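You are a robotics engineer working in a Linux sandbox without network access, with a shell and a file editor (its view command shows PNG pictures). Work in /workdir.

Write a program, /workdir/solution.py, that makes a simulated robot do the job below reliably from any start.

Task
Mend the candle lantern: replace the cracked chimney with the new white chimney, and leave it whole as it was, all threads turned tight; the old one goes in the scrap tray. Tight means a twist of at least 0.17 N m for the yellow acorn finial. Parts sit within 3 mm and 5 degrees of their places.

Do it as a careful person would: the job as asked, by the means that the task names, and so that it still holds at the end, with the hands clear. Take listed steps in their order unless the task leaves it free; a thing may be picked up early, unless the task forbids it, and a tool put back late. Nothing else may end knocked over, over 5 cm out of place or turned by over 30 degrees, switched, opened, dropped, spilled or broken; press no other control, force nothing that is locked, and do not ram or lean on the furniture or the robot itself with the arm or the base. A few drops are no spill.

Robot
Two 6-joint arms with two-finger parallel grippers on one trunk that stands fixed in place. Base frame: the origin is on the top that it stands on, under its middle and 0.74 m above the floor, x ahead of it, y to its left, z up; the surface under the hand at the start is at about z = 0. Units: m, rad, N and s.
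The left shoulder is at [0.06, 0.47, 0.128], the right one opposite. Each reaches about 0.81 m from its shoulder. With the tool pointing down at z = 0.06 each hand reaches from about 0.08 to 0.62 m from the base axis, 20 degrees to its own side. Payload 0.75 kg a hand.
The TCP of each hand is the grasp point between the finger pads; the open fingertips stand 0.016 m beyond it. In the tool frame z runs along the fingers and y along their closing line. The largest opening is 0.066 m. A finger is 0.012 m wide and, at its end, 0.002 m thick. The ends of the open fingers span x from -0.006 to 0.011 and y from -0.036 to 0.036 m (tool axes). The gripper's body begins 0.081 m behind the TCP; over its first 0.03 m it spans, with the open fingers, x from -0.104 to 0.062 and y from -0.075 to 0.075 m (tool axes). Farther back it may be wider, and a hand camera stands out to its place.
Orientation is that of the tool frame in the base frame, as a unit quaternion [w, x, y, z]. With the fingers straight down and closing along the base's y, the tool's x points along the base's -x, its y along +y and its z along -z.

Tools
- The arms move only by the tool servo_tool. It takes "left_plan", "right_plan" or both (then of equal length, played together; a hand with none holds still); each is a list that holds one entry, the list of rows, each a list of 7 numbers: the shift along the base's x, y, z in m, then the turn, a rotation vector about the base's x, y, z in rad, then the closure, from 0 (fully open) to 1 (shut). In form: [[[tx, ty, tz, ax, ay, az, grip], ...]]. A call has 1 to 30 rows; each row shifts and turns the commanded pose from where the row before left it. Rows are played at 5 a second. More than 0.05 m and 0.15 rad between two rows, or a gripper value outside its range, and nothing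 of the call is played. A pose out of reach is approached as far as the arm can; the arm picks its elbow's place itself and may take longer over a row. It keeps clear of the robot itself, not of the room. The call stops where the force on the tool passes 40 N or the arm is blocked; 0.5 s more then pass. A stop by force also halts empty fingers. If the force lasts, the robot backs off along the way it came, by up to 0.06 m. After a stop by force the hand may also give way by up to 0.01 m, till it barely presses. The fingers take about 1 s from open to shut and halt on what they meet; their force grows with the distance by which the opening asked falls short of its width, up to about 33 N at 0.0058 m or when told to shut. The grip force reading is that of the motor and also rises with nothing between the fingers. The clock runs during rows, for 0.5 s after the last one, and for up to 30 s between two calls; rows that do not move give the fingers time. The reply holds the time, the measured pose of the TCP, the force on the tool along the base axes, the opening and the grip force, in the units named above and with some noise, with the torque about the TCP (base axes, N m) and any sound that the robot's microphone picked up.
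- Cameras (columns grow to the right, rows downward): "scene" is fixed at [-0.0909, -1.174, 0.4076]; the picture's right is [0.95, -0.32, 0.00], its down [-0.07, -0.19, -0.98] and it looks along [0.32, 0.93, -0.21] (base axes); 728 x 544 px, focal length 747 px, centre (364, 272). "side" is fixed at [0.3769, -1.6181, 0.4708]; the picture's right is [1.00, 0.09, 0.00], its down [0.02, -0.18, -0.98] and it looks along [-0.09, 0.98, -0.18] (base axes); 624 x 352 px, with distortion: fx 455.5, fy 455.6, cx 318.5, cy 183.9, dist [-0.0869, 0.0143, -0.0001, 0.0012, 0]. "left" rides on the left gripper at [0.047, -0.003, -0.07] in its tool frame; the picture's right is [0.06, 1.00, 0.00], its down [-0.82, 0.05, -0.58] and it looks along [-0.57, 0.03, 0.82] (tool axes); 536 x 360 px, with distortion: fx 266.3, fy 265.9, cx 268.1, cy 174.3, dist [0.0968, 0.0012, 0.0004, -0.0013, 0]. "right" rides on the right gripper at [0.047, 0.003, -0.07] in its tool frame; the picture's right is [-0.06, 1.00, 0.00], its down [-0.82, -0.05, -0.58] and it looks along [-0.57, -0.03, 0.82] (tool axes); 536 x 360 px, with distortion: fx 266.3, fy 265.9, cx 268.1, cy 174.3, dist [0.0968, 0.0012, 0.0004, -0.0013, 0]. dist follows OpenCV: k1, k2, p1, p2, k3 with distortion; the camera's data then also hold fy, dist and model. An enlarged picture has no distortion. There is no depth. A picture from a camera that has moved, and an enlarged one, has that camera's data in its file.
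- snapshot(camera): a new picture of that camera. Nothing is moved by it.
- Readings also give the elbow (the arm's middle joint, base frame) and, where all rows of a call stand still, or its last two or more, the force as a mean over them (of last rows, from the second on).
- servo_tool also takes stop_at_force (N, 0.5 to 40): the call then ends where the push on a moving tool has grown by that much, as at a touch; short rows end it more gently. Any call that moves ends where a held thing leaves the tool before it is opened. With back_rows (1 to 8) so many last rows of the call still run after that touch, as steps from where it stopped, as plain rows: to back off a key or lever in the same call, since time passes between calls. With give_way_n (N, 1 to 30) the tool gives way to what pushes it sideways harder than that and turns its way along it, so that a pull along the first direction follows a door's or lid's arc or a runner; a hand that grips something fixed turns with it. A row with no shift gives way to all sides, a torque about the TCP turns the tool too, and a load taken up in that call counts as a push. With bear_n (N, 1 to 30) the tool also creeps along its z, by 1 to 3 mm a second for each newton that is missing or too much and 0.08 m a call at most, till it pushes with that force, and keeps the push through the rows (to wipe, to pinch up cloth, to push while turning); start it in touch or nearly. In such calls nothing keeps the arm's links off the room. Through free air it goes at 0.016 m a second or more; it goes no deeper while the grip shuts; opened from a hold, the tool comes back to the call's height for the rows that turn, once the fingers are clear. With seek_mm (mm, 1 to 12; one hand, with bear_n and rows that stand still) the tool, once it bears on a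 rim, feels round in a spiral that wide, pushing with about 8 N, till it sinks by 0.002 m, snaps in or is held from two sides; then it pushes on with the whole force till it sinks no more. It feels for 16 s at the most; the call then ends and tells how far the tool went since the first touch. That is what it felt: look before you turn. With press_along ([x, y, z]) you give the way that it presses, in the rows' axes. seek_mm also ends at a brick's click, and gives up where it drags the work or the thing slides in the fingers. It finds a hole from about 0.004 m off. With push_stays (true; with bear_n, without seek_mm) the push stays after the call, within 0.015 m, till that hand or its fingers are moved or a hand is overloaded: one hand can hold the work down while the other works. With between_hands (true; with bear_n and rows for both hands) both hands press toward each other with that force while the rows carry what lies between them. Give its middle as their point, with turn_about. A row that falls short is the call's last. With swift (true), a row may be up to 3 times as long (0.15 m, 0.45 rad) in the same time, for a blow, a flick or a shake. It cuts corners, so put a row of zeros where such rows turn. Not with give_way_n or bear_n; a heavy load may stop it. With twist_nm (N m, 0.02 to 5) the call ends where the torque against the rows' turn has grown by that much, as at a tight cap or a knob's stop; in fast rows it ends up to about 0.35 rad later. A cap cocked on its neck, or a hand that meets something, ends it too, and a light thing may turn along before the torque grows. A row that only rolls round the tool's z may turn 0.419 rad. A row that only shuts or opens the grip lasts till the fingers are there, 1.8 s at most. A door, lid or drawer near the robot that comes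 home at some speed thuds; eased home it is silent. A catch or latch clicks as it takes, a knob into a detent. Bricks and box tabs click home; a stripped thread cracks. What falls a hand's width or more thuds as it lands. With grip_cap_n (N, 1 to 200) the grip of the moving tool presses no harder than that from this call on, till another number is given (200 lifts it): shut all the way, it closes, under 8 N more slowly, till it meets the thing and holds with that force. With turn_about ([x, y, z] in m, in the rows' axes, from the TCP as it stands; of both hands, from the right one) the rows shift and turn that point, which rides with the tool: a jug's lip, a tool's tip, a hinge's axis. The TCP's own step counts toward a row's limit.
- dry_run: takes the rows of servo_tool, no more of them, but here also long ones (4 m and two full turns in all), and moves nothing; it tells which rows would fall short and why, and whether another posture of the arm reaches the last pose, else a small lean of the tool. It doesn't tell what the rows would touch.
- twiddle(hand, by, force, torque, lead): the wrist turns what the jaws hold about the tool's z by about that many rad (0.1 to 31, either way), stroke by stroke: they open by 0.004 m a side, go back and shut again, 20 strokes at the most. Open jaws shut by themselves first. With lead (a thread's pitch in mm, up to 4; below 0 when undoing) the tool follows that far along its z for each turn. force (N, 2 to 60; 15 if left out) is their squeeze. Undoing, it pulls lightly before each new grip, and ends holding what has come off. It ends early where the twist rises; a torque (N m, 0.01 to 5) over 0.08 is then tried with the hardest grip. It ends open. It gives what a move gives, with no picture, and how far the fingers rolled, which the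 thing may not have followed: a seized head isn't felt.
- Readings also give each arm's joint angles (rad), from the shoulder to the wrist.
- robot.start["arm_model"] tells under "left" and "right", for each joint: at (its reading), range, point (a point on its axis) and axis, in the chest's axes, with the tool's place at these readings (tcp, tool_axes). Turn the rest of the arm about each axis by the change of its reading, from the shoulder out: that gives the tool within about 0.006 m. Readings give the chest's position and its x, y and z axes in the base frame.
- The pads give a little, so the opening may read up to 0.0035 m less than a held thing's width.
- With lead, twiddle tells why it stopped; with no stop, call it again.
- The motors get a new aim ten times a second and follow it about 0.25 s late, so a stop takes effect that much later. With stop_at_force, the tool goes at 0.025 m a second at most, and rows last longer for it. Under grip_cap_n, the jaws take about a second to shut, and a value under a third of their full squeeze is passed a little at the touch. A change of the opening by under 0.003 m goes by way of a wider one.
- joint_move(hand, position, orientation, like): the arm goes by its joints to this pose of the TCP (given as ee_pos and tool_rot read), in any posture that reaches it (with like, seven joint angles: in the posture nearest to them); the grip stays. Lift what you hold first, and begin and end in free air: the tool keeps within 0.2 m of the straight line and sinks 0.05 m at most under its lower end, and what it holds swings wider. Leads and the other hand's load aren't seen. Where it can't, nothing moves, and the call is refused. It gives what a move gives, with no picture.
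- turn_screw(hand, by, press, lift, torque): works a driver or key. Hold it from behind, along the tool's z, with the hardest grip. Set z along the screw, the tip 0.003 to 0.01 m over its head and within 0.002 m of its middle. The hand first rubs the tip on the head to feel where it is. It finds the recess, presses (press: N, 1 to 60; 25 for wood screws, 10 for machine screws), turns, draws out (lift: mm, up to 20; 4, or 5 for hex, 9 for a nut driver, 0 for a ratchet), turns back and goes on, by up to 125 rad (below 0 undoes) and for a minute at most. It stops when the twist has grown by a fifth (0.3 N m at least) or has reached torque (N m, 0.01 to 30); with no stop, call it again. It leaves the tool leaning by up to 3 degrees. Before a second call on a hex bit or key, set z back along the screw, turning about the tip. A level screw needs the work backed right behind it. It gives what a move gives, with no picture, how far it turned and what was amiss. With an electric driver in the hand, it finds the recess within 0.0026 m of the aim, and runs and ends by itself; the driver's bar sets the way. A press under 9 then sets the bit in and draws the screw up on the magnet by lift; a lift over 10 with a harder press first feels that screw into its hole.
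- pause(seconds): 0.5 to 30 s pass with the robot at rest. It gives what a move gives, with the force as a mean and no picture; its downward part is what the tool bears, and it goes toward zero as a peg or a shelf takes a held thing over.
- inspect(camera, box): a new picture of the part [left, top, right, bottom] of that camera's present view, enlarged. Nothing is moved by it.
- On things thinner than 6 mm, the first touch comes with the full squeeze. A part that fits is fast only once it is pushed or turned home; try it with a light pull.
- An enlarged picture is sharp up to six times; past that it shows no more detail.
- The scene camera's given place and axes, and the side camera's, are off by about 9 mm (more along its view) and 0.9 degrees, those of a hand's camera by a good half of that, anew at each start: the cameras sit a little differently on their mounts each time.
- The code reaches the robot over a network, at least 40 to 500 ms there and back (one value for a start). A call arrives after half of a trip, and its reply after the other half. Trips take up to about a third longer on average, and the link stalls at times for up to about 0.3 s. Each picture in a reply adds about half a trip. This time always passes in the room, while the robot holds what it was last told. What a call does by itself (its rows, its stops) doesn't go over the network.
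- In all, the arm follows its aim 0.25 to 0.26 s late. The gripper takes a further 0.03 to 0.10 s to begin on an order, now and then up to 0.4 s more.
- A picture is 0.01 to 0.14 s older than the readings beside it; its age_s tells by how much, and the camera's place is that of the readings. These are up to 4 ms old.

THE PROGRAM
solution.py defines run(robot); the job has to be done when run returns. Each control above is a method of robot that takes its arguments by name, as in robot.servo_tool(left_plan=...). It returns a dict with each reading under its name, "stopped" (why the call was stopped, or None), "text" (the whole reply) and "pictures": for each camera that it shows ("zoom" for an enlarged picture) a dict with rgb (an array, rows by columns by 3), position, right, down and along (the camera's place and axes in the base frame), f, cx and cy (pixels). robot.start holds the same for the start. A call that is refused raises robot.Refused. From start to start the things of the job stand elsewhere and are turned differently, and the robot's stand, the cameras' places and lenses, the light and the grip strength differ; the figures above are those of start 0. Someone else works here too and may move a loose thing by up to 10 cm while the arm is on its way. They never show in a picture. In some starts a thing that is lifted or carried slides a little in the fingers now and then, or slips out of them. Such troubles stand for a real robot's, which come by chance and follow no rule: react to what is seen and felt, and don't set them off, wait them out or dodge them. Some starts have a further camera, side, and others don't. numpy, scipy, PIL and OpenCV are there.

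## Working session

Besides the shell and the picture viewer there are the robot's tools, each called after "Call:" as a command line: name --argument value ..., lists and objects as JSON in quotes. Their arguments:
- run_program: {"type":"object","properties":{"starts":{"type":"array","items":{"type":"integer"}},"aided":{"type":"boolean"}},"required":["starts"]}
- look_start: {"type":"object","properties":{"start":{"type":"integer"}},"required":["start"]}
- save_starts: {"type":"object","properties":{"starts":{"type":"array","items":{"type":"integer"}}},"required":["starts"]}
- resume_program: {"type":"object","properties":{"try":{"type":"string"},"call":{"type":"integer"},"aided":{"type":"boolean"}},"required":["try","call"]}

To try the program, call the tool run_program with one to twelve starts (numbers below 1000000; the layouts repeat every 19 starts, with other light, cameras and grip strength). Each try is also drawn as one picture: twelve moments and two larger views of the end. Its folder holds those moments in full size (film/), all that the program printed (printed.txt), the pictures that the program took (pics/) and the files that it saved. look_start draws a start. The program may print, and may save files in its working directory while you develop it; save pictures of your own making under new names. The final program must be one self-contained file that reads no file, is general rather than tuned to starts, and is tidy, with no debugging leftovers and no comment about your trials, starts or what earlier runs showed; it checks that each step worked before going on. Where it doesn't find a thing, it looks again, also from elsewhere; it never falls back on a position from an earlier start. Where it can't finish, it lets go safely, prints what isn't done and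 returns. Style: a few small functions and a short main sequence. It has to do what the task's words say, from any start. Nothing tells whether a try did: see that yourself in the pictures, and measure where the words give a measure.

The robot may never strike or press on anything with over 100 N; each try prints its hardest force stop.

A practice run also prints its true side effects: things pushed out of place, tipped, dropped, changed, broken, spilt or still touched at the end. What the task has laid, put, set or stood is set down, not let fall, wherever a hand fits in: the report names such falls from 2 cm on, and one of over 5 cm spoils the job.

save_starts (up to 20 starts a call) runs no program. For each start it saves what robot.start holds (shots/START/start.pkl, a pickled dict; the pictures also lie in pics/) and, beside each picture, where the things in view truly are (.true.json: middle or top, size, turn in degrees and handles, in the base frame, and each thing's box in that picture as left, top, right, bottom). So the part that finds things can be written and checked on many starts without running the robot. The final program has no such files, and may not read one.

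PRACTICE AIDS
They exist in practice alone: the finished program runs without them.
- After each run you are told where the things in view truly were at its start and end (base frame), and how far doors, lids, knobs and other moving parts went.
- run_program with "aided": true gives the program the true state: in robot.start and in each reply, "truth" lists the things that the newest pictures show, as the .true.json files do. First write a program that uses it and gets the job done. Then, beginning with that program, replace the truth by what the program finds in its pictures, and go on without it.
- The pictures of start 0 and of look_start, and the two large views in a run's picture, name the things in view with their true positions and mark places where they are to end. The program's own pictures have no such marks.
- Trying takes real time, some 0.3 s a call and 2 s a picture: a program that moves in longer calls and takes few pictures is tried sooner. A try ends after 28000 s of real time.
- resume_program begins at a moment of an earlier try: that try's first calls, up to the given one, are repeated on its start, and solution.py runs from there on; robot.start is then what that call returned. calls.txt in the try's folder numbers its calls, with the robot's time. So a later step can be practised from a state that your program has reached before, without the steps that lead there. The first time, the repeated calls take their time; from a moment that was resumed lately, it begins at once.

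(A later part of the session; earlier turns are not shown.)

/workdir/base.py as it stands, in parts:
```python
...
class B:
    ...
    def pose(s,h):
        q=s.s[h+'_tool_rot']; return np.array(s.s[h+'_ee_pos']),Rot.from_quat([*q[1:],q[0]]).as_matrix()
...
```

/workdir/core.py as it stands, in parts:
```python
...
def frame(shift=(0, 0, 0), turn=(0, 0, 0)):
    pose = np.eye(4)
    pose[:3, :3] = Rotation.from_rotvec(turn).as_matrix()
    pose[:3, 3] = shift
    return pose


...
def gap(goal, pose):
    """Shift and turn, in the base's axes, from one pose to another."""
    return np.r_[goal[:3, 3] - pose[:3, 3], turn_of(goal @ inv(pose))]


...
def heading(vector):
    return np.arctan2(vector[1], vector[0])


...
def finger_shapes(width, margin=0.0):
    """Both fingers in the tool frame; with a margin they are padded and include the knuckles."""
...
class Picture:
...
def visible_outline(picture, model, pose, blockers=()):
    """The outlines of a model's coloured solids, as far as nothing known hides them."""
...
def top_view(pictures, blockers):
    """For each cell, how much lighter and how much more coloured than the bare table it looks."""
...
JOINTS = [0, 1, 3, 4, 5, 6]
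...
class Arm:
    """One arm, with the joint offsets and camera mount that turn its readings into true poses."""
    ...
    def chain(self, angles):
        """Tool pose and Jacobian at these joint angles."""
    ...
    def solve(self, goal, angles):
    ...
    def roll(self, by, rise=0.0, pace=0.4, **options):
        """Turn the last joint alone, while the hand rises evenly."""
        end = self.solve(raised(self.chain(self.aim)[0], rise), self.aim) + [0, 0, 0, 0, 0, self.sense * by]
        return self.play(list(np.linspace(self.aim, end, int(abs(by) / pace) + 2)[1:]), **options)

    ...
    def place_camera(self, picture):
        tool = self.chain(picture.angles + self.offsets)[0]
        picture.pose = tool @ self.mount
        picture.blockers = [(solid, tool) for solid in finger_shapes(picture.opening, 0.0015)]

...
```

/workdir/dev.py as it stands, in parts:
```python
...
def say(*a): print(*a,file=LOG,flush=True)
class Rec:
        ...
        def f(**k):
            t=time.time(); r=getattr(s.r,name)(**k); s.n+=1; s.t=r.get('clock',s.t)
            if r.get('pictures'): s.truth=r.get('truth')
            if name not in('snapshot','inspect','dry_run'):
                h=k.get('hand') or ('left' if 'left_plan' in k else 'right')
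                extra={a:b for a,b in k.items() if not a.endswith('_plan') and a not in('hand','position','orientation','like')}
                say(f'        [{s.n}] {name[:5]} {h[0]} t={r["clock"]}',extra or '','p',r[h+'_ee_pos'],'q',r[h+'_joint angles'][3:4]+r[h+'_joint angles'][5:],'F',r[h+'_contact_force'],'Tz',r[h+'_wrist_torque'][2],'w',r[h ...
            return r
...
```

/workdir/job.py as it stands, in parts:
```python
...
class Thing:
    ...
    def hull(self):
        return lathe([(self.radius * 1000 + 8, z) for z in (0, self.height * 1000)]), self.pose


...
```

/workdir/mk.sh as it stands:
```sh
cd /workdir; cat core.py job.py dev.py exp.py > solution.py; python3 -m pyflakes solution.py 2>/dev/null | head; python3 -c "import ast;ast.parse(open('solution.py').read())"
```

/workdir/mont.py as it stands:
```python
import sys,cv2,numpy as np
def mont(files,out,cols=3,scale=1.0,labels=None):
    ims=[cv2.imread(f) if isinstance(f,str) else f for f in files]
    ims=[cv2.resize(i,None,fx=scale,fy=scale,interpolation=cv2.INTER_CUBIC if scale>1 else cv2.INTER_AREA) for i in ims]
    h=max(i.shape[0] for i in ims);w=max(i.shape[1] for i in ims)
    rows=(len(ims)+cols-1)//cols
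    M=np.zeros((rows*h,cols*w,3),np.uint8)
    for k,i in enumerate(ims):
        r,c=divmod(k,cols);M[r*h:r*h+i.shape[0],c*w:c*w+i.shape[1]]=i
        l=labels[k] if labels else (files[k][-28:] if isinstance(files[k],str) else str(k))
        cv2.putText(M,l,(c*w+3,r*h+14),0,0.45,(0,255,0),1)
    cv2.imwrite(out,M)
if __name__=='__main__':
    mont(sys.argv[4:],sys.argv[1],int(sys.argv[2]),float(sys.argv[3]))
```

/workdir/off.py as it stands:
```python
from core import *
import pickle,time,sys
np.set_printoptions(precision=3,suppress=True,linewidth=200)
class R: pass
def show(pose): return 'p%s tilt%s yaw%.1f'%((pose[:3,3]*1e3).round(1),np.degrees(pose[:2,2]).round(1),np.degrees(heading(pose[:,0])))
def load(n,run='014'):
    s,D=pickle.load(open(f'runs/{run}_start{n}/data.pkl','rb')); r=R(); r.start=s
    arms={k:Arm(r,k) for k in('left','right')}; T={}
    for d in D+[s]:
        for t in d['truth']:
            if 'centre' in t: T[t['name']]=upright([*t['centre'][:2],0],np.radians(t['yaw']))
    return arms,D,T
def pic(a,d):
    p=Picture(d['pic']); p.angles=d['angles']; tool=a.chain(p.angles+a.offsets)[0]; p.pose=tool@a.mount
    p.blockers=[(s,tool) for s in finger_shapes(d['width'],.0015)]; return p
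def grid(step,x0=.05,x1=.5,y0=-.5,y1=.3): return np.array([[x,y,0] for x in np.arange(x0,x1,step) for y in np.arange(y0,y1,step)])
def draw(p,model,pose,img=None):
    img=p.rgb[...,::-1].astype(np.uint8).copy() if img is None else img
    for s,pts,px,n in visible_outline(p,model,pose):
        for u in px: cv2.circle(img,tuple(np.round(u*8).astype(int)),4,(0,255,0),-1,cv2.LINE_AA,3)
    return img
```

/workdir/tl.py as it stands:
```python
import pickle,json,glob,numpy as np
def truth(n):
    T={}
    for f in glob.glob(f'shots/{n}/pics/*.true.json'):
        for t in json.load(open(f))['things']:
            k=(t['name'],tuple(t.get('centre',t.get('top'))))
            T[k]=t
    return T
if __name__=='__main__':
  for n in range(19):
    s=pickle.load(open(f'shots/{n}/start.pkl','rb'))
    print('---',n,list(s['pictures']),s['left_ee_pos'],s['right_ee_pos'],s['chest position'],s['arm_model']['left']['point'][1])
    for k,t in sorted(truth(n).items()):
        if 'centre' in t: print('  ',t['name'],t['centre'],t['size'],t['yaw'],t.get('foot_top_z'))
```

```bash
cd /workdir/runs; sed -n '/> approach/,$p' 015_start1/log.txt | grep -E "servo|close_on" | head -48 | cut -c9-150; echo; sed -n '/CHECKPOINT un0/,$p' 015_start14/log.txt | grep -E "servo|< refine" | tail -22 | cut -c5-260
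```

```text
[41] servo l t=102.2  p [0.3888, 0.045, 0.2662] q [0.581, 1.745, 0.047] F [-7.7, 10.0, -8.3] Tz 0.0 w 0.0659 0.0  
[42] servo l t=103.4  p [0.3913, 0.0435, 0.2186] q [0.571, 1.791, 0.045] F [-7.7, 7.7, -4.0] Tz 0.0 w 0.0659 0.1  
[44] servo l t=104.7  p [0.392, 0.0435, 0.2175] q [0.548, 1.806, 0.045] F [-8.0, 11.8, -4.8] Tz -0.05 w 0.036 0.1  
[45] servo l t=105.9  p [0.3928, 0.0411, 0.1775] q [0.677, 1.716, 0.049] F [10.3, -15.4, 4.3] Tz -0.03 w 0.036 0.0  
[46] servo l t=106.9  p [0.3942, 0.0432, 0.1904] q [0.642, 1.742, 0.047] F [-2.5, 2.1, -2.9] Tz 0.03 w 0.036 0.0  
[47] servo l t=107.9  p [0.3951, 0.043, 0.1799] q [0.674, 1.717, 0.042] F [8.7, -11.3, 2.2] Tz 0.01 w 0.036 0.1  
[48] servo l t=108.9  p [0.3916, 0.0434, 0.1836] q [0.675, 1.728, 0.044] F [2.2, -2.0, -2.1] Tz -0.01 w 0.036 0.0  
[49] servo l t=109.9  p [0.3935, 0.042, 0.189] q [0.66, 1.726, 0.049] F [7.2, -9.4, 2.5] Tz -0.01 w 0.036 0.0  
[50] servo l t=110.8  p [0.3922, 0.0433, 0.189] q [0.67, 1.726, 0.044] F [-2.3, 2.3, -4.6] Tz 0.02 w 0.036 0.0  
[51] servo l t=113.0  p [0.3923, 0.0429, 0.1851] q [0.681, 1.716, -2.847] F [-1.3, 0.8, -3.0] Tz 0.01 w 0.036 0.1  
ose_on left finial t=113.0 n=52
[53] servo l t=114.2  p [0.3929, 0.0432, 0.1877] q [0.675, 1.721, -2.847] F [-0.6, 0.7, 0.1] Tz 0.06 w 0.0238 33.1  
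[54] servo l t=117.7  p [0.3936, 0.0439, 0.19] q [0.67, 1.724, 2.943] F [3.9, -3.8, -0.3] Tz -0.01 w 0.0238 32.9  
[55] servo l t=118.7  p [0.393, 0.0452, 0.1926] q [0.665, 1.733, 2.946] F [-6.0, 6.1, -5.5] Tz 0.0 w 0.0361 0.0  
[56] servo l t=122.3  p [0.3932, 0.0439, 0.1927] q [0.663, 1.728, -2.847] F [-3.3, 4.5, -3.4] Tz 0.0 w 0.0361 0.2  
[58] servo l t=123.4  p [0.3953, 0.0435, 0.194] q [0.651, 1.73, -2.855] F [-7.1, 9.0, -3.5] Tz 0.02 w 0.0361 0.1  
[59] servo l t=124.4  p [0.3956, 0.0432, 0.1898] q [0.635, 1.744, -2.855] F [-2.7, 3.9, -0.5] Tz 0.06 w 0.0361 0.0  
[60] servo l t=125.4  p [0.3954, 0.0431, 0.1849] q [0.646, 1.738, -2.855] F [6.2, -8.4, 3.7] Tz -0.01 w 0.0361 0.0  
[61] servo l t=126.4  p [0.3954, 0.0432, 0.1849] q [0.646, 1.738, -2.855] F [4.0, -4.5, 1.5] Tz 0.02 w 0.0361 0.1  
[62] servo l t=127.3  p [0.3951, 0.0439, 0.1833] q [0.651, 1.738, -2.855] F [3.1, -4.0, 0.6] Tz 0.04 w 0.0361 0.1  
[63] servo l t=128.3  p [0.3951, 0.0438, 0.1843] q [0.651, 1.738, -2.855] F [11.1, -14.8, 4.5] Tz 0.04 w 0.0361 0.2  
ose_on left finial t=128.3 n=63
[64] servo l t=129.5  p [0.3946, 0.0443, 0.1842] q [0.656, 1.737, -2.854] F [1.5, -2.5, 0.1] Tz 0.04 w 0.0241 33.0  
[65] servo l t=133.1  p [0.394, 0.0451, 0.189] q [0.667, 1.733, 2.936] F [3.9, -3.6, -1.0] Tz -0.03 w 0.0241 32.9  
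[66] servo l t=134.1  p [0.3961, 0.0454, 0.1877] q [0.668, 1.724, 2.943] F [10.2, -11.5, 4.1] Tz -0.01 w 0.0362 0.0  
[67] servo l t=137.6  p [0.3947, 0.0454, 0.1865] q [0.679, 1.721, -2.843] F [1.9, -3.7, -0.1] Tz 0.0 w 0.0362 0.0  
[69] servo l t=139.0  p [0.397, 0.0461, 0.198] q [0.639, 1.744, -2.855] F [-9.2, 11.3, -5.1] Tz 0.03 w 0.0362 0.0  
[70] servo l t=140.0  p [0.3978, 0.0452, 0.1904] q [0.621, 1.756, -2.855] F [-5.1, 6.0, -1.4] Tz -0.04 w 0.0362 0.0  
[71] servo l t=141.0  p [0.3985, 0.0438, 0.1878] q [0.614, 1.756, -2.855] F [-8.4, 10.6, -4.5] Tz -0.02 w 0.0362 0.1  
ose_on left finial t=141.0 n=71
[72] servo l t=141.9  p [0.3983, 0.0435, 0.1877] q [0.614, 1.756, -2.855] F [-8.9, 11.3, 0.5] Tz -0.03 w 0.0241 33.6  
[73] servo l t=145.5  p [0.3999, 0.0423, 0.189] q [0.599, 1.756, 2.937] F [8.7, -10.8, 10.3] Tz -0.04 w 0.0241 33.5  
[74] servo l t=146.5  p [0.3989, 0.0435, 0.1888] q [0.599, 1.765, 2.948] F [-10.0, 11.3, -5.0] Tz 0.05 w 0.0358 0.1  
[75] servo l t=150.1  p [0.3981, 0.0421, 0.1834] q [0.611, 1.756, -2.847] F [-2.2, 2.5, -2.7] Tz -0.01 w 0.0358 0.0  
[77] servo l t=151.3  p [0.4004, 0.042, 0.1881] q [0.553, 1.789, -2.855] F [-4.1, 3.9, -0.4] Tz -0.01 w 0.0358 0.1  
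[78] servo l t=152.3  p [0.4007, 0.0416, 0.1774] q [0.595, 1.761, -2.854] F [11.8, -14.0, 5.9] Tz -0.03 w 0.0358 0.0  
[79] servo l t=153.3  p [0.4001, 0.0435, 0.1868] q [0.592, 1.766, -2.852] F [8.4, -9.2, 1.9] Tz 0.0 w 0.0358 0.1  
[80] servo l t=154.3  p [0.3991, 0.0436, 0.1959] q [0.569, 1.784, -2.855] F [-10.0, 10.4, -5.3] Tz 0.05 w 0.0358 0.1  
[81] servo l t=155.2  p [0.4007, 0.0419, 0.1916] q [0.576, 1.77, -2.855] F [3.9, -5.0, 3.9] Tz 0.01 w 0.0358 0.1  
[82] servo l t=156.4  p [0.4001, 0.0434, 0.1865] q [0.593, 1.766, -2.855] F [-3.6, 5.3, -3.8] Tz -0.01 w 0.0358 0.1  
ose_on left finial t=156.4 n=82
[83] servo l t=157.6  p [0.3995, 0.0441, 0.1884] q [0.586, 1.775, -2.855] F [-8.9, 11.8, -1.1] Tz -0.01 w 0.024 32.9  
[84] servo l t=161.2  p [0.3999, 0.0453, 0.1897] q [0.592, 1.772, 2.934] F [4.2, -4.1, 8.0] Tz -0.04 w 0.0238 33.1  
[85] servo l t=162.2  p [0.4, 0.0451, 0.1896] q [0.593, 1.77, 2.946] F [2.5, -2.5, 2.5] Tz -0.03 w 0.0359 0.1  
[86] servo l t=165.8  p [0.3999, 0.0433, 0.182] q [0.597, 1.765, -2.848] F [6.6, -8.3, 3.5] Tz 0.04 w 0.0359 0.0  
[88] servo l t=166.9  p [0.4004, 0.045, 0.189] q [0.579, 1.78, -2.855] F [7.5, -9.8, 2.3] Tz 0.01 w 0.0359 0.1  
ose_on left finial t=166.9 n=88
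[89] servo l t=167.9  p [0.4006, 0.0444, 0.1882] q [0.592, 1.768, -2.857] F [11.1, -13.9, 4.4] Tz 0.01 w 0.024 33.2  

    [155] servo r t=338.2  p [0.2457, -0.0158, 0.1884] q [0.995, 1.669, 2.925] F [1.4, 0.4, -3.2] Tz 0.01 w 0.0361 0.1  
    [156] servo r t=339.5  p [0.2462, -0.0144, 0.1928] q [0.995, 1.658, 2.927] F [4.5, 9.9, 2.5] Tz 0.03 w 0.0361 0.1  
    [157] servo r t=340.9  p [0.2453, -0.0165, 0.1908] q [1.004, 1.662, 2.929] F [4.3, 7.2, 2.4] Tz 0.01 w 0.0361 0.0  
    [158] servo r t=342.2  p [0.2453, -0.0166, 0.1909] q [1.004, 1.662, 2.929] F [2.7, 6.4, -0.3] Tz 0.03 w 0.0239 33.0  
    [159] servo r t=346.2  p [0.2436, -0.0168, 0.1925] q [0.998, 1.672, -2.862] F [-0.6, -0.1, -0.2] Tz -0.02 w 0.0239 33.0  
    [160] servo r t=347.6  p [0.2437, -0.0166, 0.1936] q [0.995, 1.672, -2.871] F [0.7, 1.3, -1.2] Tz -0.05 w 0.0362 0.1  
    [161] servo r t=351.8  p [0.2434, -0.0158, 0.1951] q [0.99, 1.674, 2.918] F [3.3, 7.5, 2.2] Tz 0.02 w 0.0362 0.1  
< refine  p[246.3 -15.4 166.8] tilt[ 0. -0.] yaw143.0 TRUE [0.243, -0.014] z0.165 tilt0 yaw140.0
    [163] servo r t=353.8  p [0.2431, -0.0169, 0.1918] q [1.007, 1.663, 2.925] F [4.7, 11.8, 2.7] Tz 0.01 w 0.0362 0.1  
    [164] servo r t=355.2  p [0.2424, -0.0175, 0.1931] q [1.009, 1.665, 2.927] F [2.3, 6.3, 0.0] Tz 0.03 w 0.0362 0.0  
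    [165] servo r t=356.6  p [0.2432, -0.0172, 0.1947] q [1.004, 1.667, 2.925] F [-0.4, 2.3, 0.5] Tz 0.0 w 0.0362 0.1  
    [166] servo r t=358.1  p [0.2437, -0.0173, 0.1948] q [1.004, 1.665, 2.925] F [-0.9, -3.2, 0.2] Tz -0.06 w 0.0242 33.3  
    [167] servo r t=362.1  p [0.2431, -0.0167, 0.1959] q [0.993, 1.674, -2.869] F [0.2, 1.2, 3.3] Tz -0.02 w 0.0242 32.8  
    [168] servo r t=363.4  p [0.2439, -0.0169, 0.1961] q [0.993, 1.672, -2.875] F [-0.2, 0.4, 1.0] Tz 0.05 w 0.0357 0.0  
    [169] servo r t=367.4  p [0.2441, -0.0163, 0.1988] q [0.984, 1.679, 2.915] F [-1.3, -1.3, 0.0] Tz -0.01 w 0.0357 0.0  
< refine  p[246.1 -14.  167.8] tilt[ 0. -0.] yaw115.0 TRUE [0.243, -0.013] z0.166 tilt0 yaw112.0
    [171] servo r t=369.4  p [0.2442, -0.0157, 0.1968] q [0.988, 1.672, 2.929] F [-1.2, -1.9, 0.7] Tz -0.03 w 0.0357 0.1  
    [172] servo r t=370.9  p [0.2437, -0.0154, 0.1964] q [0.988, 1.672, 2.929] F [-1.6, -5.2, -0.1] Tz 0.0 w 0.0238 33.0  
    [173] servo r t=374.9  p [0.2439, -0.0153, 0.1973] q [0.988, 1.67, -2.862] F [0.0, 1.5, 7.9] Tz -0.03 w 0.0238 33.0  
    [174] servo r t=376.8  p [0.2416, -0.014, 0.2056] q [0.942, 1.71, -2.871] F [-3.4, -6.8, -3.8] Tz -0.02 w 0.0261 0.0  
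    [175] servo r t=378.5  p [0.241, -0.0166, 0.2269] q [0.88, 1.766, -2.871] F [1.1, 3.5, 2.8] Tz 0.01 w 0.0 25.8 STOP stopped in row 4 (right hand): the held thing left the tool; the commanded pose is now the measured one 
    [176] servo r t=380.5  p [0.2411, -0.0165, 0.2267] q [0.88, 1.766, -2.871] F [-2.8, -5.2, -3.3] Tz 0.01 w 0.0362 0.0  
```

```bash
cd /workdir; sed -n 40,50p runs/015_start1/calls.txt | cut -c1-160; cat > exp.py <<'E'
def run(robot):
    def row(r): say(r['clock'],r['left_ee_pos'],r['left_tool_rot'],r['left_joint angles'],r['left_contact_force'],r['left_wrist_torque'])
    row(robot.start)
    def z(dz,n=1): row(robot.servo_tool(left_plan=[[[0,0,dz,0,0,0,.45]]+[[0,0,0,0,0,0,.45]]*(n-1)]))
    for k in range(6): z(0)
    for k in range(4): row(robot.pause(seconds=.5))
    say('up')
    for k in range(8): z(.002)
    say('hold')
    for k in range(6): z(0)
    say('down')
    for k in range(10): z(-.002)
    say('hold')
    for k in range(6): z(0)
E
sh mk.sh
```

```text
40 99.3 s snapshot
41 102.2 s servo_tool
42 103.4 s servo_tool
43 103.5 s snapshot
44 104.7 s servo_tool
45 105.9 s servo_tool
46 106.9 s servo_tool
47 107.9 s servo_tool
48 108.9 s servo_tool
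49 109.9 s servo_tool
50 110.8 s servo_tool
```

Call:
resume_program --try "015_start1" --call 45 --aided true

```text
start 1: the program ran to its end; ended at 138 s after 40 calls; force stops 0; side effects: none; picture: runs/017_start1/film.png
truly, at the start (base frame, m): black candle lantern middle [0.337, 0.063, 0.084], turned -99.0 degrees; white chimney middle [0.144, 0.006, 0.062], turned 163.0 degrees; round lantern roof middle [0.337, 0.063, 0.189], turned -99.0 degrees; yellow acorn finial middle [0.398, 0.053, 0.175], turned -99.0 degrees; yellow acorn finial middle [0.315, 0.121, 0.175], turned -99.0 degrees; yellow acorn finial middle [0.297, 0.015, 0.175], turned -99.0 degrees; cracked chimney middle [0.337, 0.063, 0.086], turned -99.0 degrees; scrap tray top [0.275, -0.29, 0.004], turned -90.0 degrees; wooden crow middle [0.3, 0.224, 0.041], turned -90.0 degrees; black sheep head middle [0.21, 0.242, 0.041], turned -90.0 degrees; leaflet middle [0.555, -0.051, 0.133], turned -87.0 degrees; scrap tray middle [0.275, -0.29, 0.015], turned -90.0 degrees; red drilled plinth middle [0.285, 0.4, 0.02], turned -90.0 degrees
truly, at the end (base frame, m): black candle lantern middle [0.337, 0.063, 0.084], turned -99.0 degrees; white chimney middle [0.144, 0.006, 0.062], turned 163.0 degrees; round lantern roof middle [0.337, 0.063, 0.189], turned -99.0 degrees; yellow acorn finial middle [0.398, 0.053, 0.175], turned -99.0 degrees; yellow acorn finial middle [0.315, 0.121, 0.175], turned -99.0 degrees; yellow acorn finial middle [0.297, 0.015, 0.175], turned -99.0 degrees; cracked chimney middle [0.337, 0.063, 0.086], turned -99.0 degrees; scrap tray top [0.275, -0.29, 0.004], turned -90.0 degrees; leaflet middle [0.555, -0.051, 0.133], turned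 -87.0 degrees; wooden crow middle [0.3, 0.224, 0.041], turned -90.0 degrees; black sheep head middle [0.21, 0.242, 0.041], turned -90.0 degrees; scrap tray middle [0.275, -0.29, 0.015], turned -90.0 degrees; red drilled plinth middle [0.285, 0.4, 0.02], turned -90.0 degrees; finished sample sheep middle [0.515, 0.42, 0.097], turned -102.0 degrees
```

```bash
cd /workdir; cat $(ls -d runs/* | tail -1)/log.txt
```

```text
105.9 [0.3929, 0.0412, 0.1806] [0.013, 0.413, 0.91, -0.028] [0.897, 0.703, 0.0, 0.661, 0.038, 1.728, 0.051] [8.2, -10.9, 3.3] [0.16, 0.02, -0.02]
106.6 [0.3929, 0.0413, 0.1807] [0.013, 0.413, 0.91, -0.028] [0.897, 0.702, 0.0, 0.661, 0.038, 1.728, 0.051] [8.3, -11.0, 3.8] [0.14, 0.07, -0.02]
107.4 [0.3928, 0.0413, 0.1807] [0.013, 0.413, 0.91, -0.028] [0.897, 0.702, 0.0, 0.663, 0.038, 1.728, 0.051] [8.0, -9.7, 3.4] [0.11, 0.04, -0.01]
108.2 [0.3928, 0.0414, 0.1807] [0.013, 0.413, 0.91, -0.028] [0.897, 0.702, 0.0, 0.663, 0.038, 1.728, 0.051] [7.1, -8.8, 4.1] [0.1, 0.04, -0.05]
108.9 [0.3928, 0.0414, 0.1808] [0.013, 0.413, 0.91, -0.028] [0.897, 0.702, 0.0, 0.663, 0.038, 1.728, 0.051] [6.9, -9.0, 2.7] [0.13, 0.05, 0.0]
109.7 [0.3928, 0.0415, 0.1808] [0.013, 0.413, 0.91, -0.028] [0.897, 0.702, 0.0, 0.663, 0.038, 1.728, 0.051] [7.4, -8.7, 2.7] [0.09, 0.04, -0.01]
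110.5 [0.3928, 0.0415, 0.1809] [0.013, 0.413, 0.91, -0.028] [0.897, 0.702, 0.0, 0.663, 0.038, 1.728, 0.051] [7.3, -7.7, 3.1] [0.11, 0.02, -0.03]
111.5 [0.3927, 0.0415, 0.181] [0.013, 0.413, 0.91, -0.028] [0.897, 0.7, 0.0, 0.665, 0.038, 1.728, 0.051] [6.2, -7.8, 3.3] [0.1, 0.05, 0.0]
112.6 [0.3927, 0.0416, 0.1811] [0.014, 0.413, 0.91, -0.028] [0.897, 0.7, 0.0, 0.665, 0.038, 1.728, 0.051] [6.3, -7.9, 2.0] [0.09, 0.04, -0.02]
113.6 [0.3927, 0.0415, 0.1813] [0.014, 0.413, 0.91, -0.028] [0.897, 0.7, 0.0, 0.665, 0.038, 1.728, 0.051] [5.6, -6.9, 2.9] [0.05, 0.04, -0.04]
114.7 [0.3927, 0.0416, 0.1813] [0.014, 0.413, 0.91, -0.028] [0.897, 0.7, 0.0, 0.665, 0.038, 1.728, 0.051] [4.6, -6.0, 2.0] [0.07, 0.04, 0.02]
up
115.4 [0.3924, 0.042, 0.1843] [0.015, 0.414, 0.91, -0.029] [0.897, 0.698, 0.0, 0.658, 0.038, 1.733, 0.051] [-4.9, 6.3, -5.0] [-0.11, -0.14, 0.03]
116.2 [0.3922, 0.0423, 0.1857] [0.015, 0.414, 0.91, -0.029] [0.897, 0.696, 0.0, 0.654, 0.038, 1.738, 0.051] [-5.6, 5.9, -4.9] [-0.12, -0.12, 0.01]
117.0 [0.3922, 0.0425, 0.1929] [0.02, 0.413, 0.91, -0.031] [0.897, 0.695, 0.0, 0.635, 0.038, 1.751, 0.051] [-7.8, 9.4, -5.6] [-0.04, -0.12, 0.0]
117.8 [0.3924, 0.0423, 0.1954] [0.021, 0.413, 0.91, -0.032] [0.897, 0.695, 0.0, 0.627, 0.038, 1.754, 0.051] [-6.9, 6.8, -3.0] [-0.05, -0.12, 0.01]
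118.6 [0.3923, 0.0424, 0.1978] [0.021, 0.413, 0.91, -0.032] [0.895, 0.698, 0.0, 0.613, 0.038, 1.766, 0.051] [-9.5, 10.8, -5.3] [-0.08, -0.14, 0.03]
119.3 [0.393, 0.0423, 0.2002] [0.022, 0.413, 0.91, -0.032] [0.895, 0.707, 0.0, 0.588, 0.038, 1.78, 0.051] [-5.0, 6.0, -3.2] [-0.01, -0.1, 0.01]
120.3 [0.3928, 0.0425, 0.203] [0.022, 0.414, 0.909, -0.032] [0.895, 0.709, 0.0, 0.574, 0.038, 1.791, 0.051] [-8.3, 10.8, -5.5] [-0.08, -0.15, -0.01]
121.1 [0.3933, 0.0422, 0.2043] [0.022, 0.414, 0.909, -0.032] [0.895, 0.721, 0.0, 0.548, 0.038, 1.806, 0.051] [-8.6, 11.4, -4.7] [-0.12, -0.15, 0.03]
hold
121.8 [0.3933, 0.0421, 0.2044] [0.022, 0.414, 0.909, -0.032] [0.895, 0.721, 0.0, 0.548, 0.038, 1.806, 0.051] [-9.5, 11.2, -4.8] [-0.08, -0.16, 0.03]
122.6 [0.3934, 0.0421, 0.2044] [0.022, 0.414, 0.909, -0.032] [0.895, 0.721, 0.0, 0.548, 0.038, 1.806, 0.051] [-8.0, 9.9, -5.6] [-0.11, -0.18, 0.02]
123.4 [0.3934, 0.0421, 0.2044] [0.022, 0.414, 0.909, -0.032] [0.895, 0.721, 0.0, 0.546, 0.038, 1.806, 0.051] [-8.3, 10.2, -4.1] [-0.08, -0.16, 0.01]
124.1 [0.3934, 0.042, 0.2044] [0.022, 0.414, 0.909, -0.032] [0.895, 0.721, 0.0, 0.546, 0.038, 1.806, 0.051] [-8.1, 9.9, -4.8] [-0.1, -0.14, -0.01]
124.9 [0.3935, 0.0419, 0.2044] [0.022, 0.414, 0.909, -0.032] [0.895, 0.723, 0.0, 0.545, 0.038, 1.808, 0.051] [-2.3, 3.0, -1.2] [-0.01, -0.06, -0.01]
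125.6 [0.3935, 0.0419, 0.2044] [0.022, 0.414, 0.909, -0.032] [0.895, 0.723, 0.0, 0.545, 0.038, 1.808, 0.051] [-1.5, 2.8, -1.6] [-0.03, -0.11, 0.01]
down
126.5 [0.3938, 0.0415, 0.1978] [0.018, 0.414, 0.91, -0.03] [0.895, 0.726, 0.0, 0.559, 0.038, 1.798, 0.051] [7.6, -8.6, 4.5] [0.15, 0.06, 0.03]
127.3 [0.3941, 0.0413, 0.1954] [0.016, 0.413, 0.91, -0.029] [0.895, 0.726, 0.0, 0.567, 0.038, 1.792, 0.051] [8.2, -9.4, 5.5] [0.19, 0.04, 0.0]
128.0 [0.3944, 0.0408, 0.1874] [0.012, 0.413, 0.91, -0.027] [0.895, 0.73, 0.0, 0.588, 0.038, 1.777, 0.051] [10.7, -13.7, 4.5] [0.15, 0.06, 0.05]
128.8 [0.3941, 0.0413, 0.1836] [0.011, 0.413, 0.91, -0.027] [0.895, 0.723, 0.0, 0.614, 0.038, 1.761, 0.051] [11.4, -14.9, 5.1] [0.15, 0.06, 0.03]
129.7 [0.3945, 0.0413, 0.1823] [0.011, 0.413, 0.91, -0.027] [0.894, 0.721, 0.0, 0.623, 0.04, 1.754, 0.049] [11.9, -15.1, 4.7] [0.14, 0.09, 0.04]
130.4 [0.3945, 0.0414, 0.1802] [0.011, 0.413, 0.91, -0.027] [0.894, 0.716, 0.0, 0.639, 0.04, 1.744, 0.049] [11.6, -15.8, 3.7] [0.19, 0.13, -0.02]
131.2 [0.3947, 0.0414, 0.1784] [0.011, 0.413, 0.91, -0.027] [0.894, 0.716, 0.0, 0.648, 0.04, 1.737, 0.049] [11.7, -15.5, 4.3] [0.15, 0.12, 0.03]
131.9 [0.3947, 0.0412, 0.1774] [0.012, 0.412, 0.911, -0.028] [0.894, 0.712, 0.0, 0.654, 0.04, 1.73, 0.049] [11.9, -13.0, 5.4] [0.16, 0.09, 0.04]
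132.7 [0.3946, 0.0413, 0.1774] [0.014, 0.413, 0.91, -0.029] [0.894, 0.703, 0.0, 0.672, 0.04, 1.717, 0.049] [10.2, -12.7, 5.3] [0.16, 0.08, 0.05]
133.4 [0.3945, 0.0414, 0.1774] [0.015, 0.412, 0.911, -0.03] [0.894, 0.696, 0.0, 0.684, 0.04, 1.707, 0.049] [11.1, -13.4, 6.8] [0.21, 0.1, 0.02]
hold
134.2 [0.3945, 0.0414, 0.1774] [0.015, 0.413, 0.91, -0.03] [0.894, 0.696, 0.0, 0.686, 0.04, 1.707, 0.049] [9.3, -12.6, 4.9] [0.22, 0.05, -0.01]
135.0 [0.3945, 0.0414, 0.1774] [0.015, 0.413, 0.91, -0.03] [0.894, 0.695, 0.0, 0.686, 0.04, 1.705, 0.047] [8.6, -11.7, 4.5] [0.16, 0.07, -0.01]
135.7 [0.3944, 0.0415, 0.1774] [0.015, 0.413, 0.91, -0.03] [0.894, 0.695, 0.0, 0.686, 0.04, 1.705, 0.047] [8.4, -11.1, 4.9] [0.12, 0.07, -0.01]
136.6 [0.3944, 0.0415, 0.1774] [0.015, 0.413, 0.91, -0.03] [0.894, 0.695, 0.0, 0.688, 0.04, 1.705, 0.047] [8.4, -9.6, 4.3] [0.1, 0.03, 0.0]
137.3 [0.3944, 0.0416, 0.1774] [0.015, 0.413, 0.91, -0.03] [0.894, 0.695, 0.0, 0.688, 0.04, 1.705, 0.047] [7.4, -10.2, 3.8] [0.11, 0.04, -0.01]
138.1 [0.3943, 0.0416, 0.1774] [0.015, 0.413, 0.91, -0.03] [0.894, 0.695, 0.0, 0.688, 0.04, 1.705, 0.047] [8.2, -9.8, 3.6] [0.05, 0.05, -0.01]
```

```bash
cd /workdir; python3 mont.py v/a.png 3 1.7 runs/015_start{14,15,1,4,3,8}/room.png; python3 - <<'E'
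from tl import *
for n in range(19):
    T=truth(n); F=[np.array(t['centre'][:2]) for t in T.values() if t['name']=='yellow acorn finial' and 'centre' in t]
    print(n,sorted([int(1e3*min(np.hypot(f[0]-.06,f[1]-.47),np.hypot(f[0]-.06,f[1]+.47))) for f in F]),end=' | ')
import re
from off import *
s=pickle.load(open('shots/1/start.pkl','rb')); r=R(); r.start=s; a=Arm(r,'left'); print(); print(s['arm_model']['left'])
for l in open('runs/017_start1/log.txt').read().splitlines()[::6]:
    v=[float(x) for x in re.findall(r'-?\d+\.\d+',l)]
    if len(v)<15: continue
    P=frame(v[1:4],Rotation.from_quat(np.roll(v[4:8],-1)).as_rotvec()); q=np.array(v[8:15])[JOINTS]
    print(gap(P,a.chain(q)[0])*1e3,(a.solve(P,q)-q)*1e3)
E
```

```text
0 [449, 529, 554] | 1 [432, 513, 536] | 2 [439, 447, 507] | 3 [432, 443, 503] | 4 [381, 469, 477] | 5 [370, 460, 472] | 6 [425, 437, 477] | 7 [408, 500, 508] | 8 [414, 507, 509] | 9 [431, 473, 529] | 10 [452, 511, 517] | 11 [419, 438, 506] | 12 [366, 378, 461] | 13 [433, 449, 485] | 14 [387, 460, 494] | 15 [420, 422, 493] | 16 [462, 551, 564] | 17 [437, 473, 498] | 18 [373, 463, 474] | 
{'at': [1.04475, 0.20473, 0.0, 1.03184, -0.00017, 1.92126, 1.03987], 'range': [[-3.05433, 3.05433], [-1.81514, 1.22173], [0.0, 0.0], [0.03491, 3.10669], [-3.05433, 3.05433], [-1.8326, 2.19911], [-3.05433, 3.05433]], 'point': [[0.06, 0.47, -0.048], [0.06, 0.47, 0.0], [0.06, 0.47, 0.0], [0.1199, 0.3668, 0.2817], [0.2148, 0.2035, 0.3473], [0.2622, 0.1218, 0.3801], [0.2614, 0.1232, 0.2754]], 'axis': [[0.0, 0.0, -1.0], [0.8648, 0.5021, 0.0], [0.0, 0.0, 0.0], [0.8648, 0.5021, 0.0], [-0.4743, 0.8169, -0.3281], [0.8648, 0.5022, 0.0002], [0.008, -0.014, 0.9999]], 'slides': [False, False, False, False, False, False, False], 'tcp': [0.2607, 0.1246, 0.1804], 'tool_axes': [[-1.0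, 0.0039, 0.0072], [0.004, 0.9999, 0.014], [-0.0072, 0.014, -0.9999]]}
[-0.405  0.101 -0.085  1.049  1.581 -0.519] [ 0.249  0.122  0.023  0.61   1.666 -0.083]
[-0.3    0.144  0.279  0.268  0.957 -0.519] [ 0.045 -0.544  0.026  0.619  1.337 -0.299]
[-0.373  0.225  0.043 -0.071  0.613 -2.07 ] [ 0.047 -2.279  3.988  0.629 -1.31  -1.941]
[-0.662 -0.282 -0.002  0.034  0.126 -2.455] [ 1.219 -1.316  2.421  0.156 -0.954 -1.229]
[-0.738  0.02  -0.305  0.719  0.887 -1.91 ] [ 0.924 -3.006  6.571  0.296 -2.414 -0.988]
[-0.631  0.01  -0.153  1.115  1.053 -0.737] [ 0.85  -1.063  2.437  0.122  0.15   0.149]
[-0.085 -0.032 -0.069 -0.327 -0.89  -1.514] [ 0.317 -1.345  2.687 -0.446 -2.101 -1.369]
[-0.103 -0.038  0.335  0.192  0.673  0.042] [ 0.045  0.965 -2.891  0.416  2.489  0.262]
```

View /workdir/v/a.png

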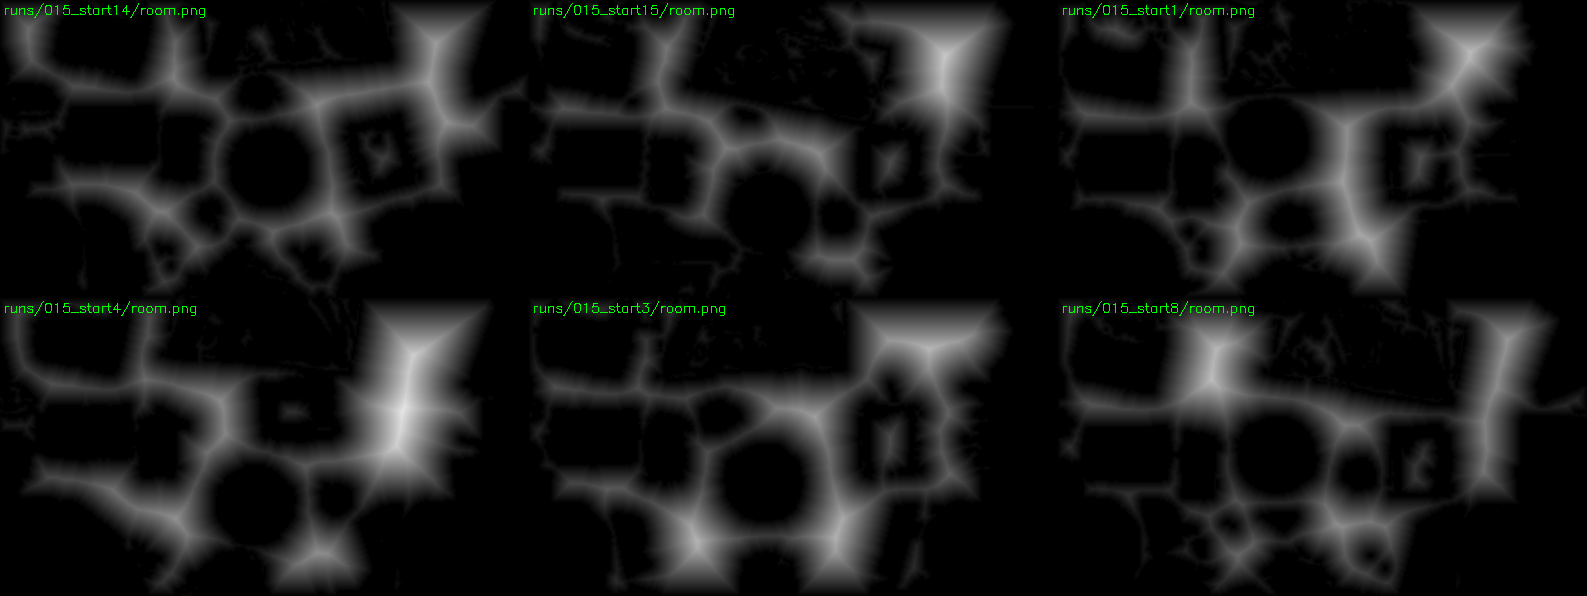

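```bash
cd /workdir; cat > off.py <<'E'
import pickle,time,sys,glob,os
exec(open('/workdir/core.py').read()+open('/workdir/job.py').read())
from mont import mont
np.set_printoptions(precision=3,suppress=True,linewidth=200)
def show(pose): return 'p%s tilt%s yaw%.1f'%((pose[:3,3]*1e3).round(1),np.degrees(pose[:2,2]).round(1),np.degrees(heading(pose[:,0])))
def ck(run,name):
    class U(pickle.Unpickler):
        def persistent_load(s,o): return None if o=='robot' else globals()[o]
        def find_class(s,m,n): return globals()[n] if n in globals() and not m.startswith(('numpy','scipy')) else super().find_class(m,n)
    return U(open(f'/workdir/runs/{run}/ck_{name}.pkl','rb')).load()
def look(run,n,bench=None):
    d=pickle.load(open(f'/workdir/runs/{run}/looks/{n:04d}.pkl','rb')); p=Picture.__new__(Picture); p.__dict__.update(d); p.rgb=p.rgb.astype(np.float32); p.n=n
    p.blockers=[(s,d['tool']) for s in finger_shapes(d['opening'],.0015)]
    if bench: [a for a in bench.arms if a.name==p.arm][0].place_camera(p)
    return p
def looks(run): return sorted(int(os.path.basename(f)[:4]) for f in glob.glob(f'/workdir/runs/{run}/looks/*.pkl'))
def bgr(p): return p.rgb[...,::-1].astype(np.uint8).copy()
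def draw(p,model,pose,img=None,k=1,col=(0,255,0)):
    img=cv2.resize(bgr(p),None,fx=k,fy=k,interpolation=cv2.INTER_CUBIC) if img is None else img
    for s,pts,px,n in visible_outline(p,model,pose):
        for u in px: cv2.circle(img,tuple(np.round(((u+.5)*k-.5)*8).astype(int)),4,col,-1,cv2.LINE_AA,3)
    return img
E
cat > t19.py <<'E'
from off import *
ims=[]
for n in(14,15,1,8):
    run=f'015_start{n}'; N,b=ck(run,'survey'); P=[look(run,k,b) for k in looks(run) if k<=N]
    light,col=top_view(P,[b.lantern.hull(),b.new.hull()])
    g=np.nan_to_num(np.exp(light)*130).clip(0,255).astype(np.uint8); im=np.dstack([g]*3); ims.append(im[::-1,::-1].copy())
    im=im.copy(); im[ndimage.median_filter(light>.22,3)]=(0,255,255); im[ndimage.median_filter(light<-.4,3)]=(255,0,0); im[ndimage.median_filter(col>.12,3)]=(0,0,255)
    im[ndimage.morphological_gradient(ndimage.median_filter(np.nan_to_num(light), 3), 3) >= 0.25]=(0,255,0)
    ims.append(im[::-1,::-1].copy())
mont(ims,'v/a.png',2,2.2)
E
python3 t19.py
```

```text
(no output)
```

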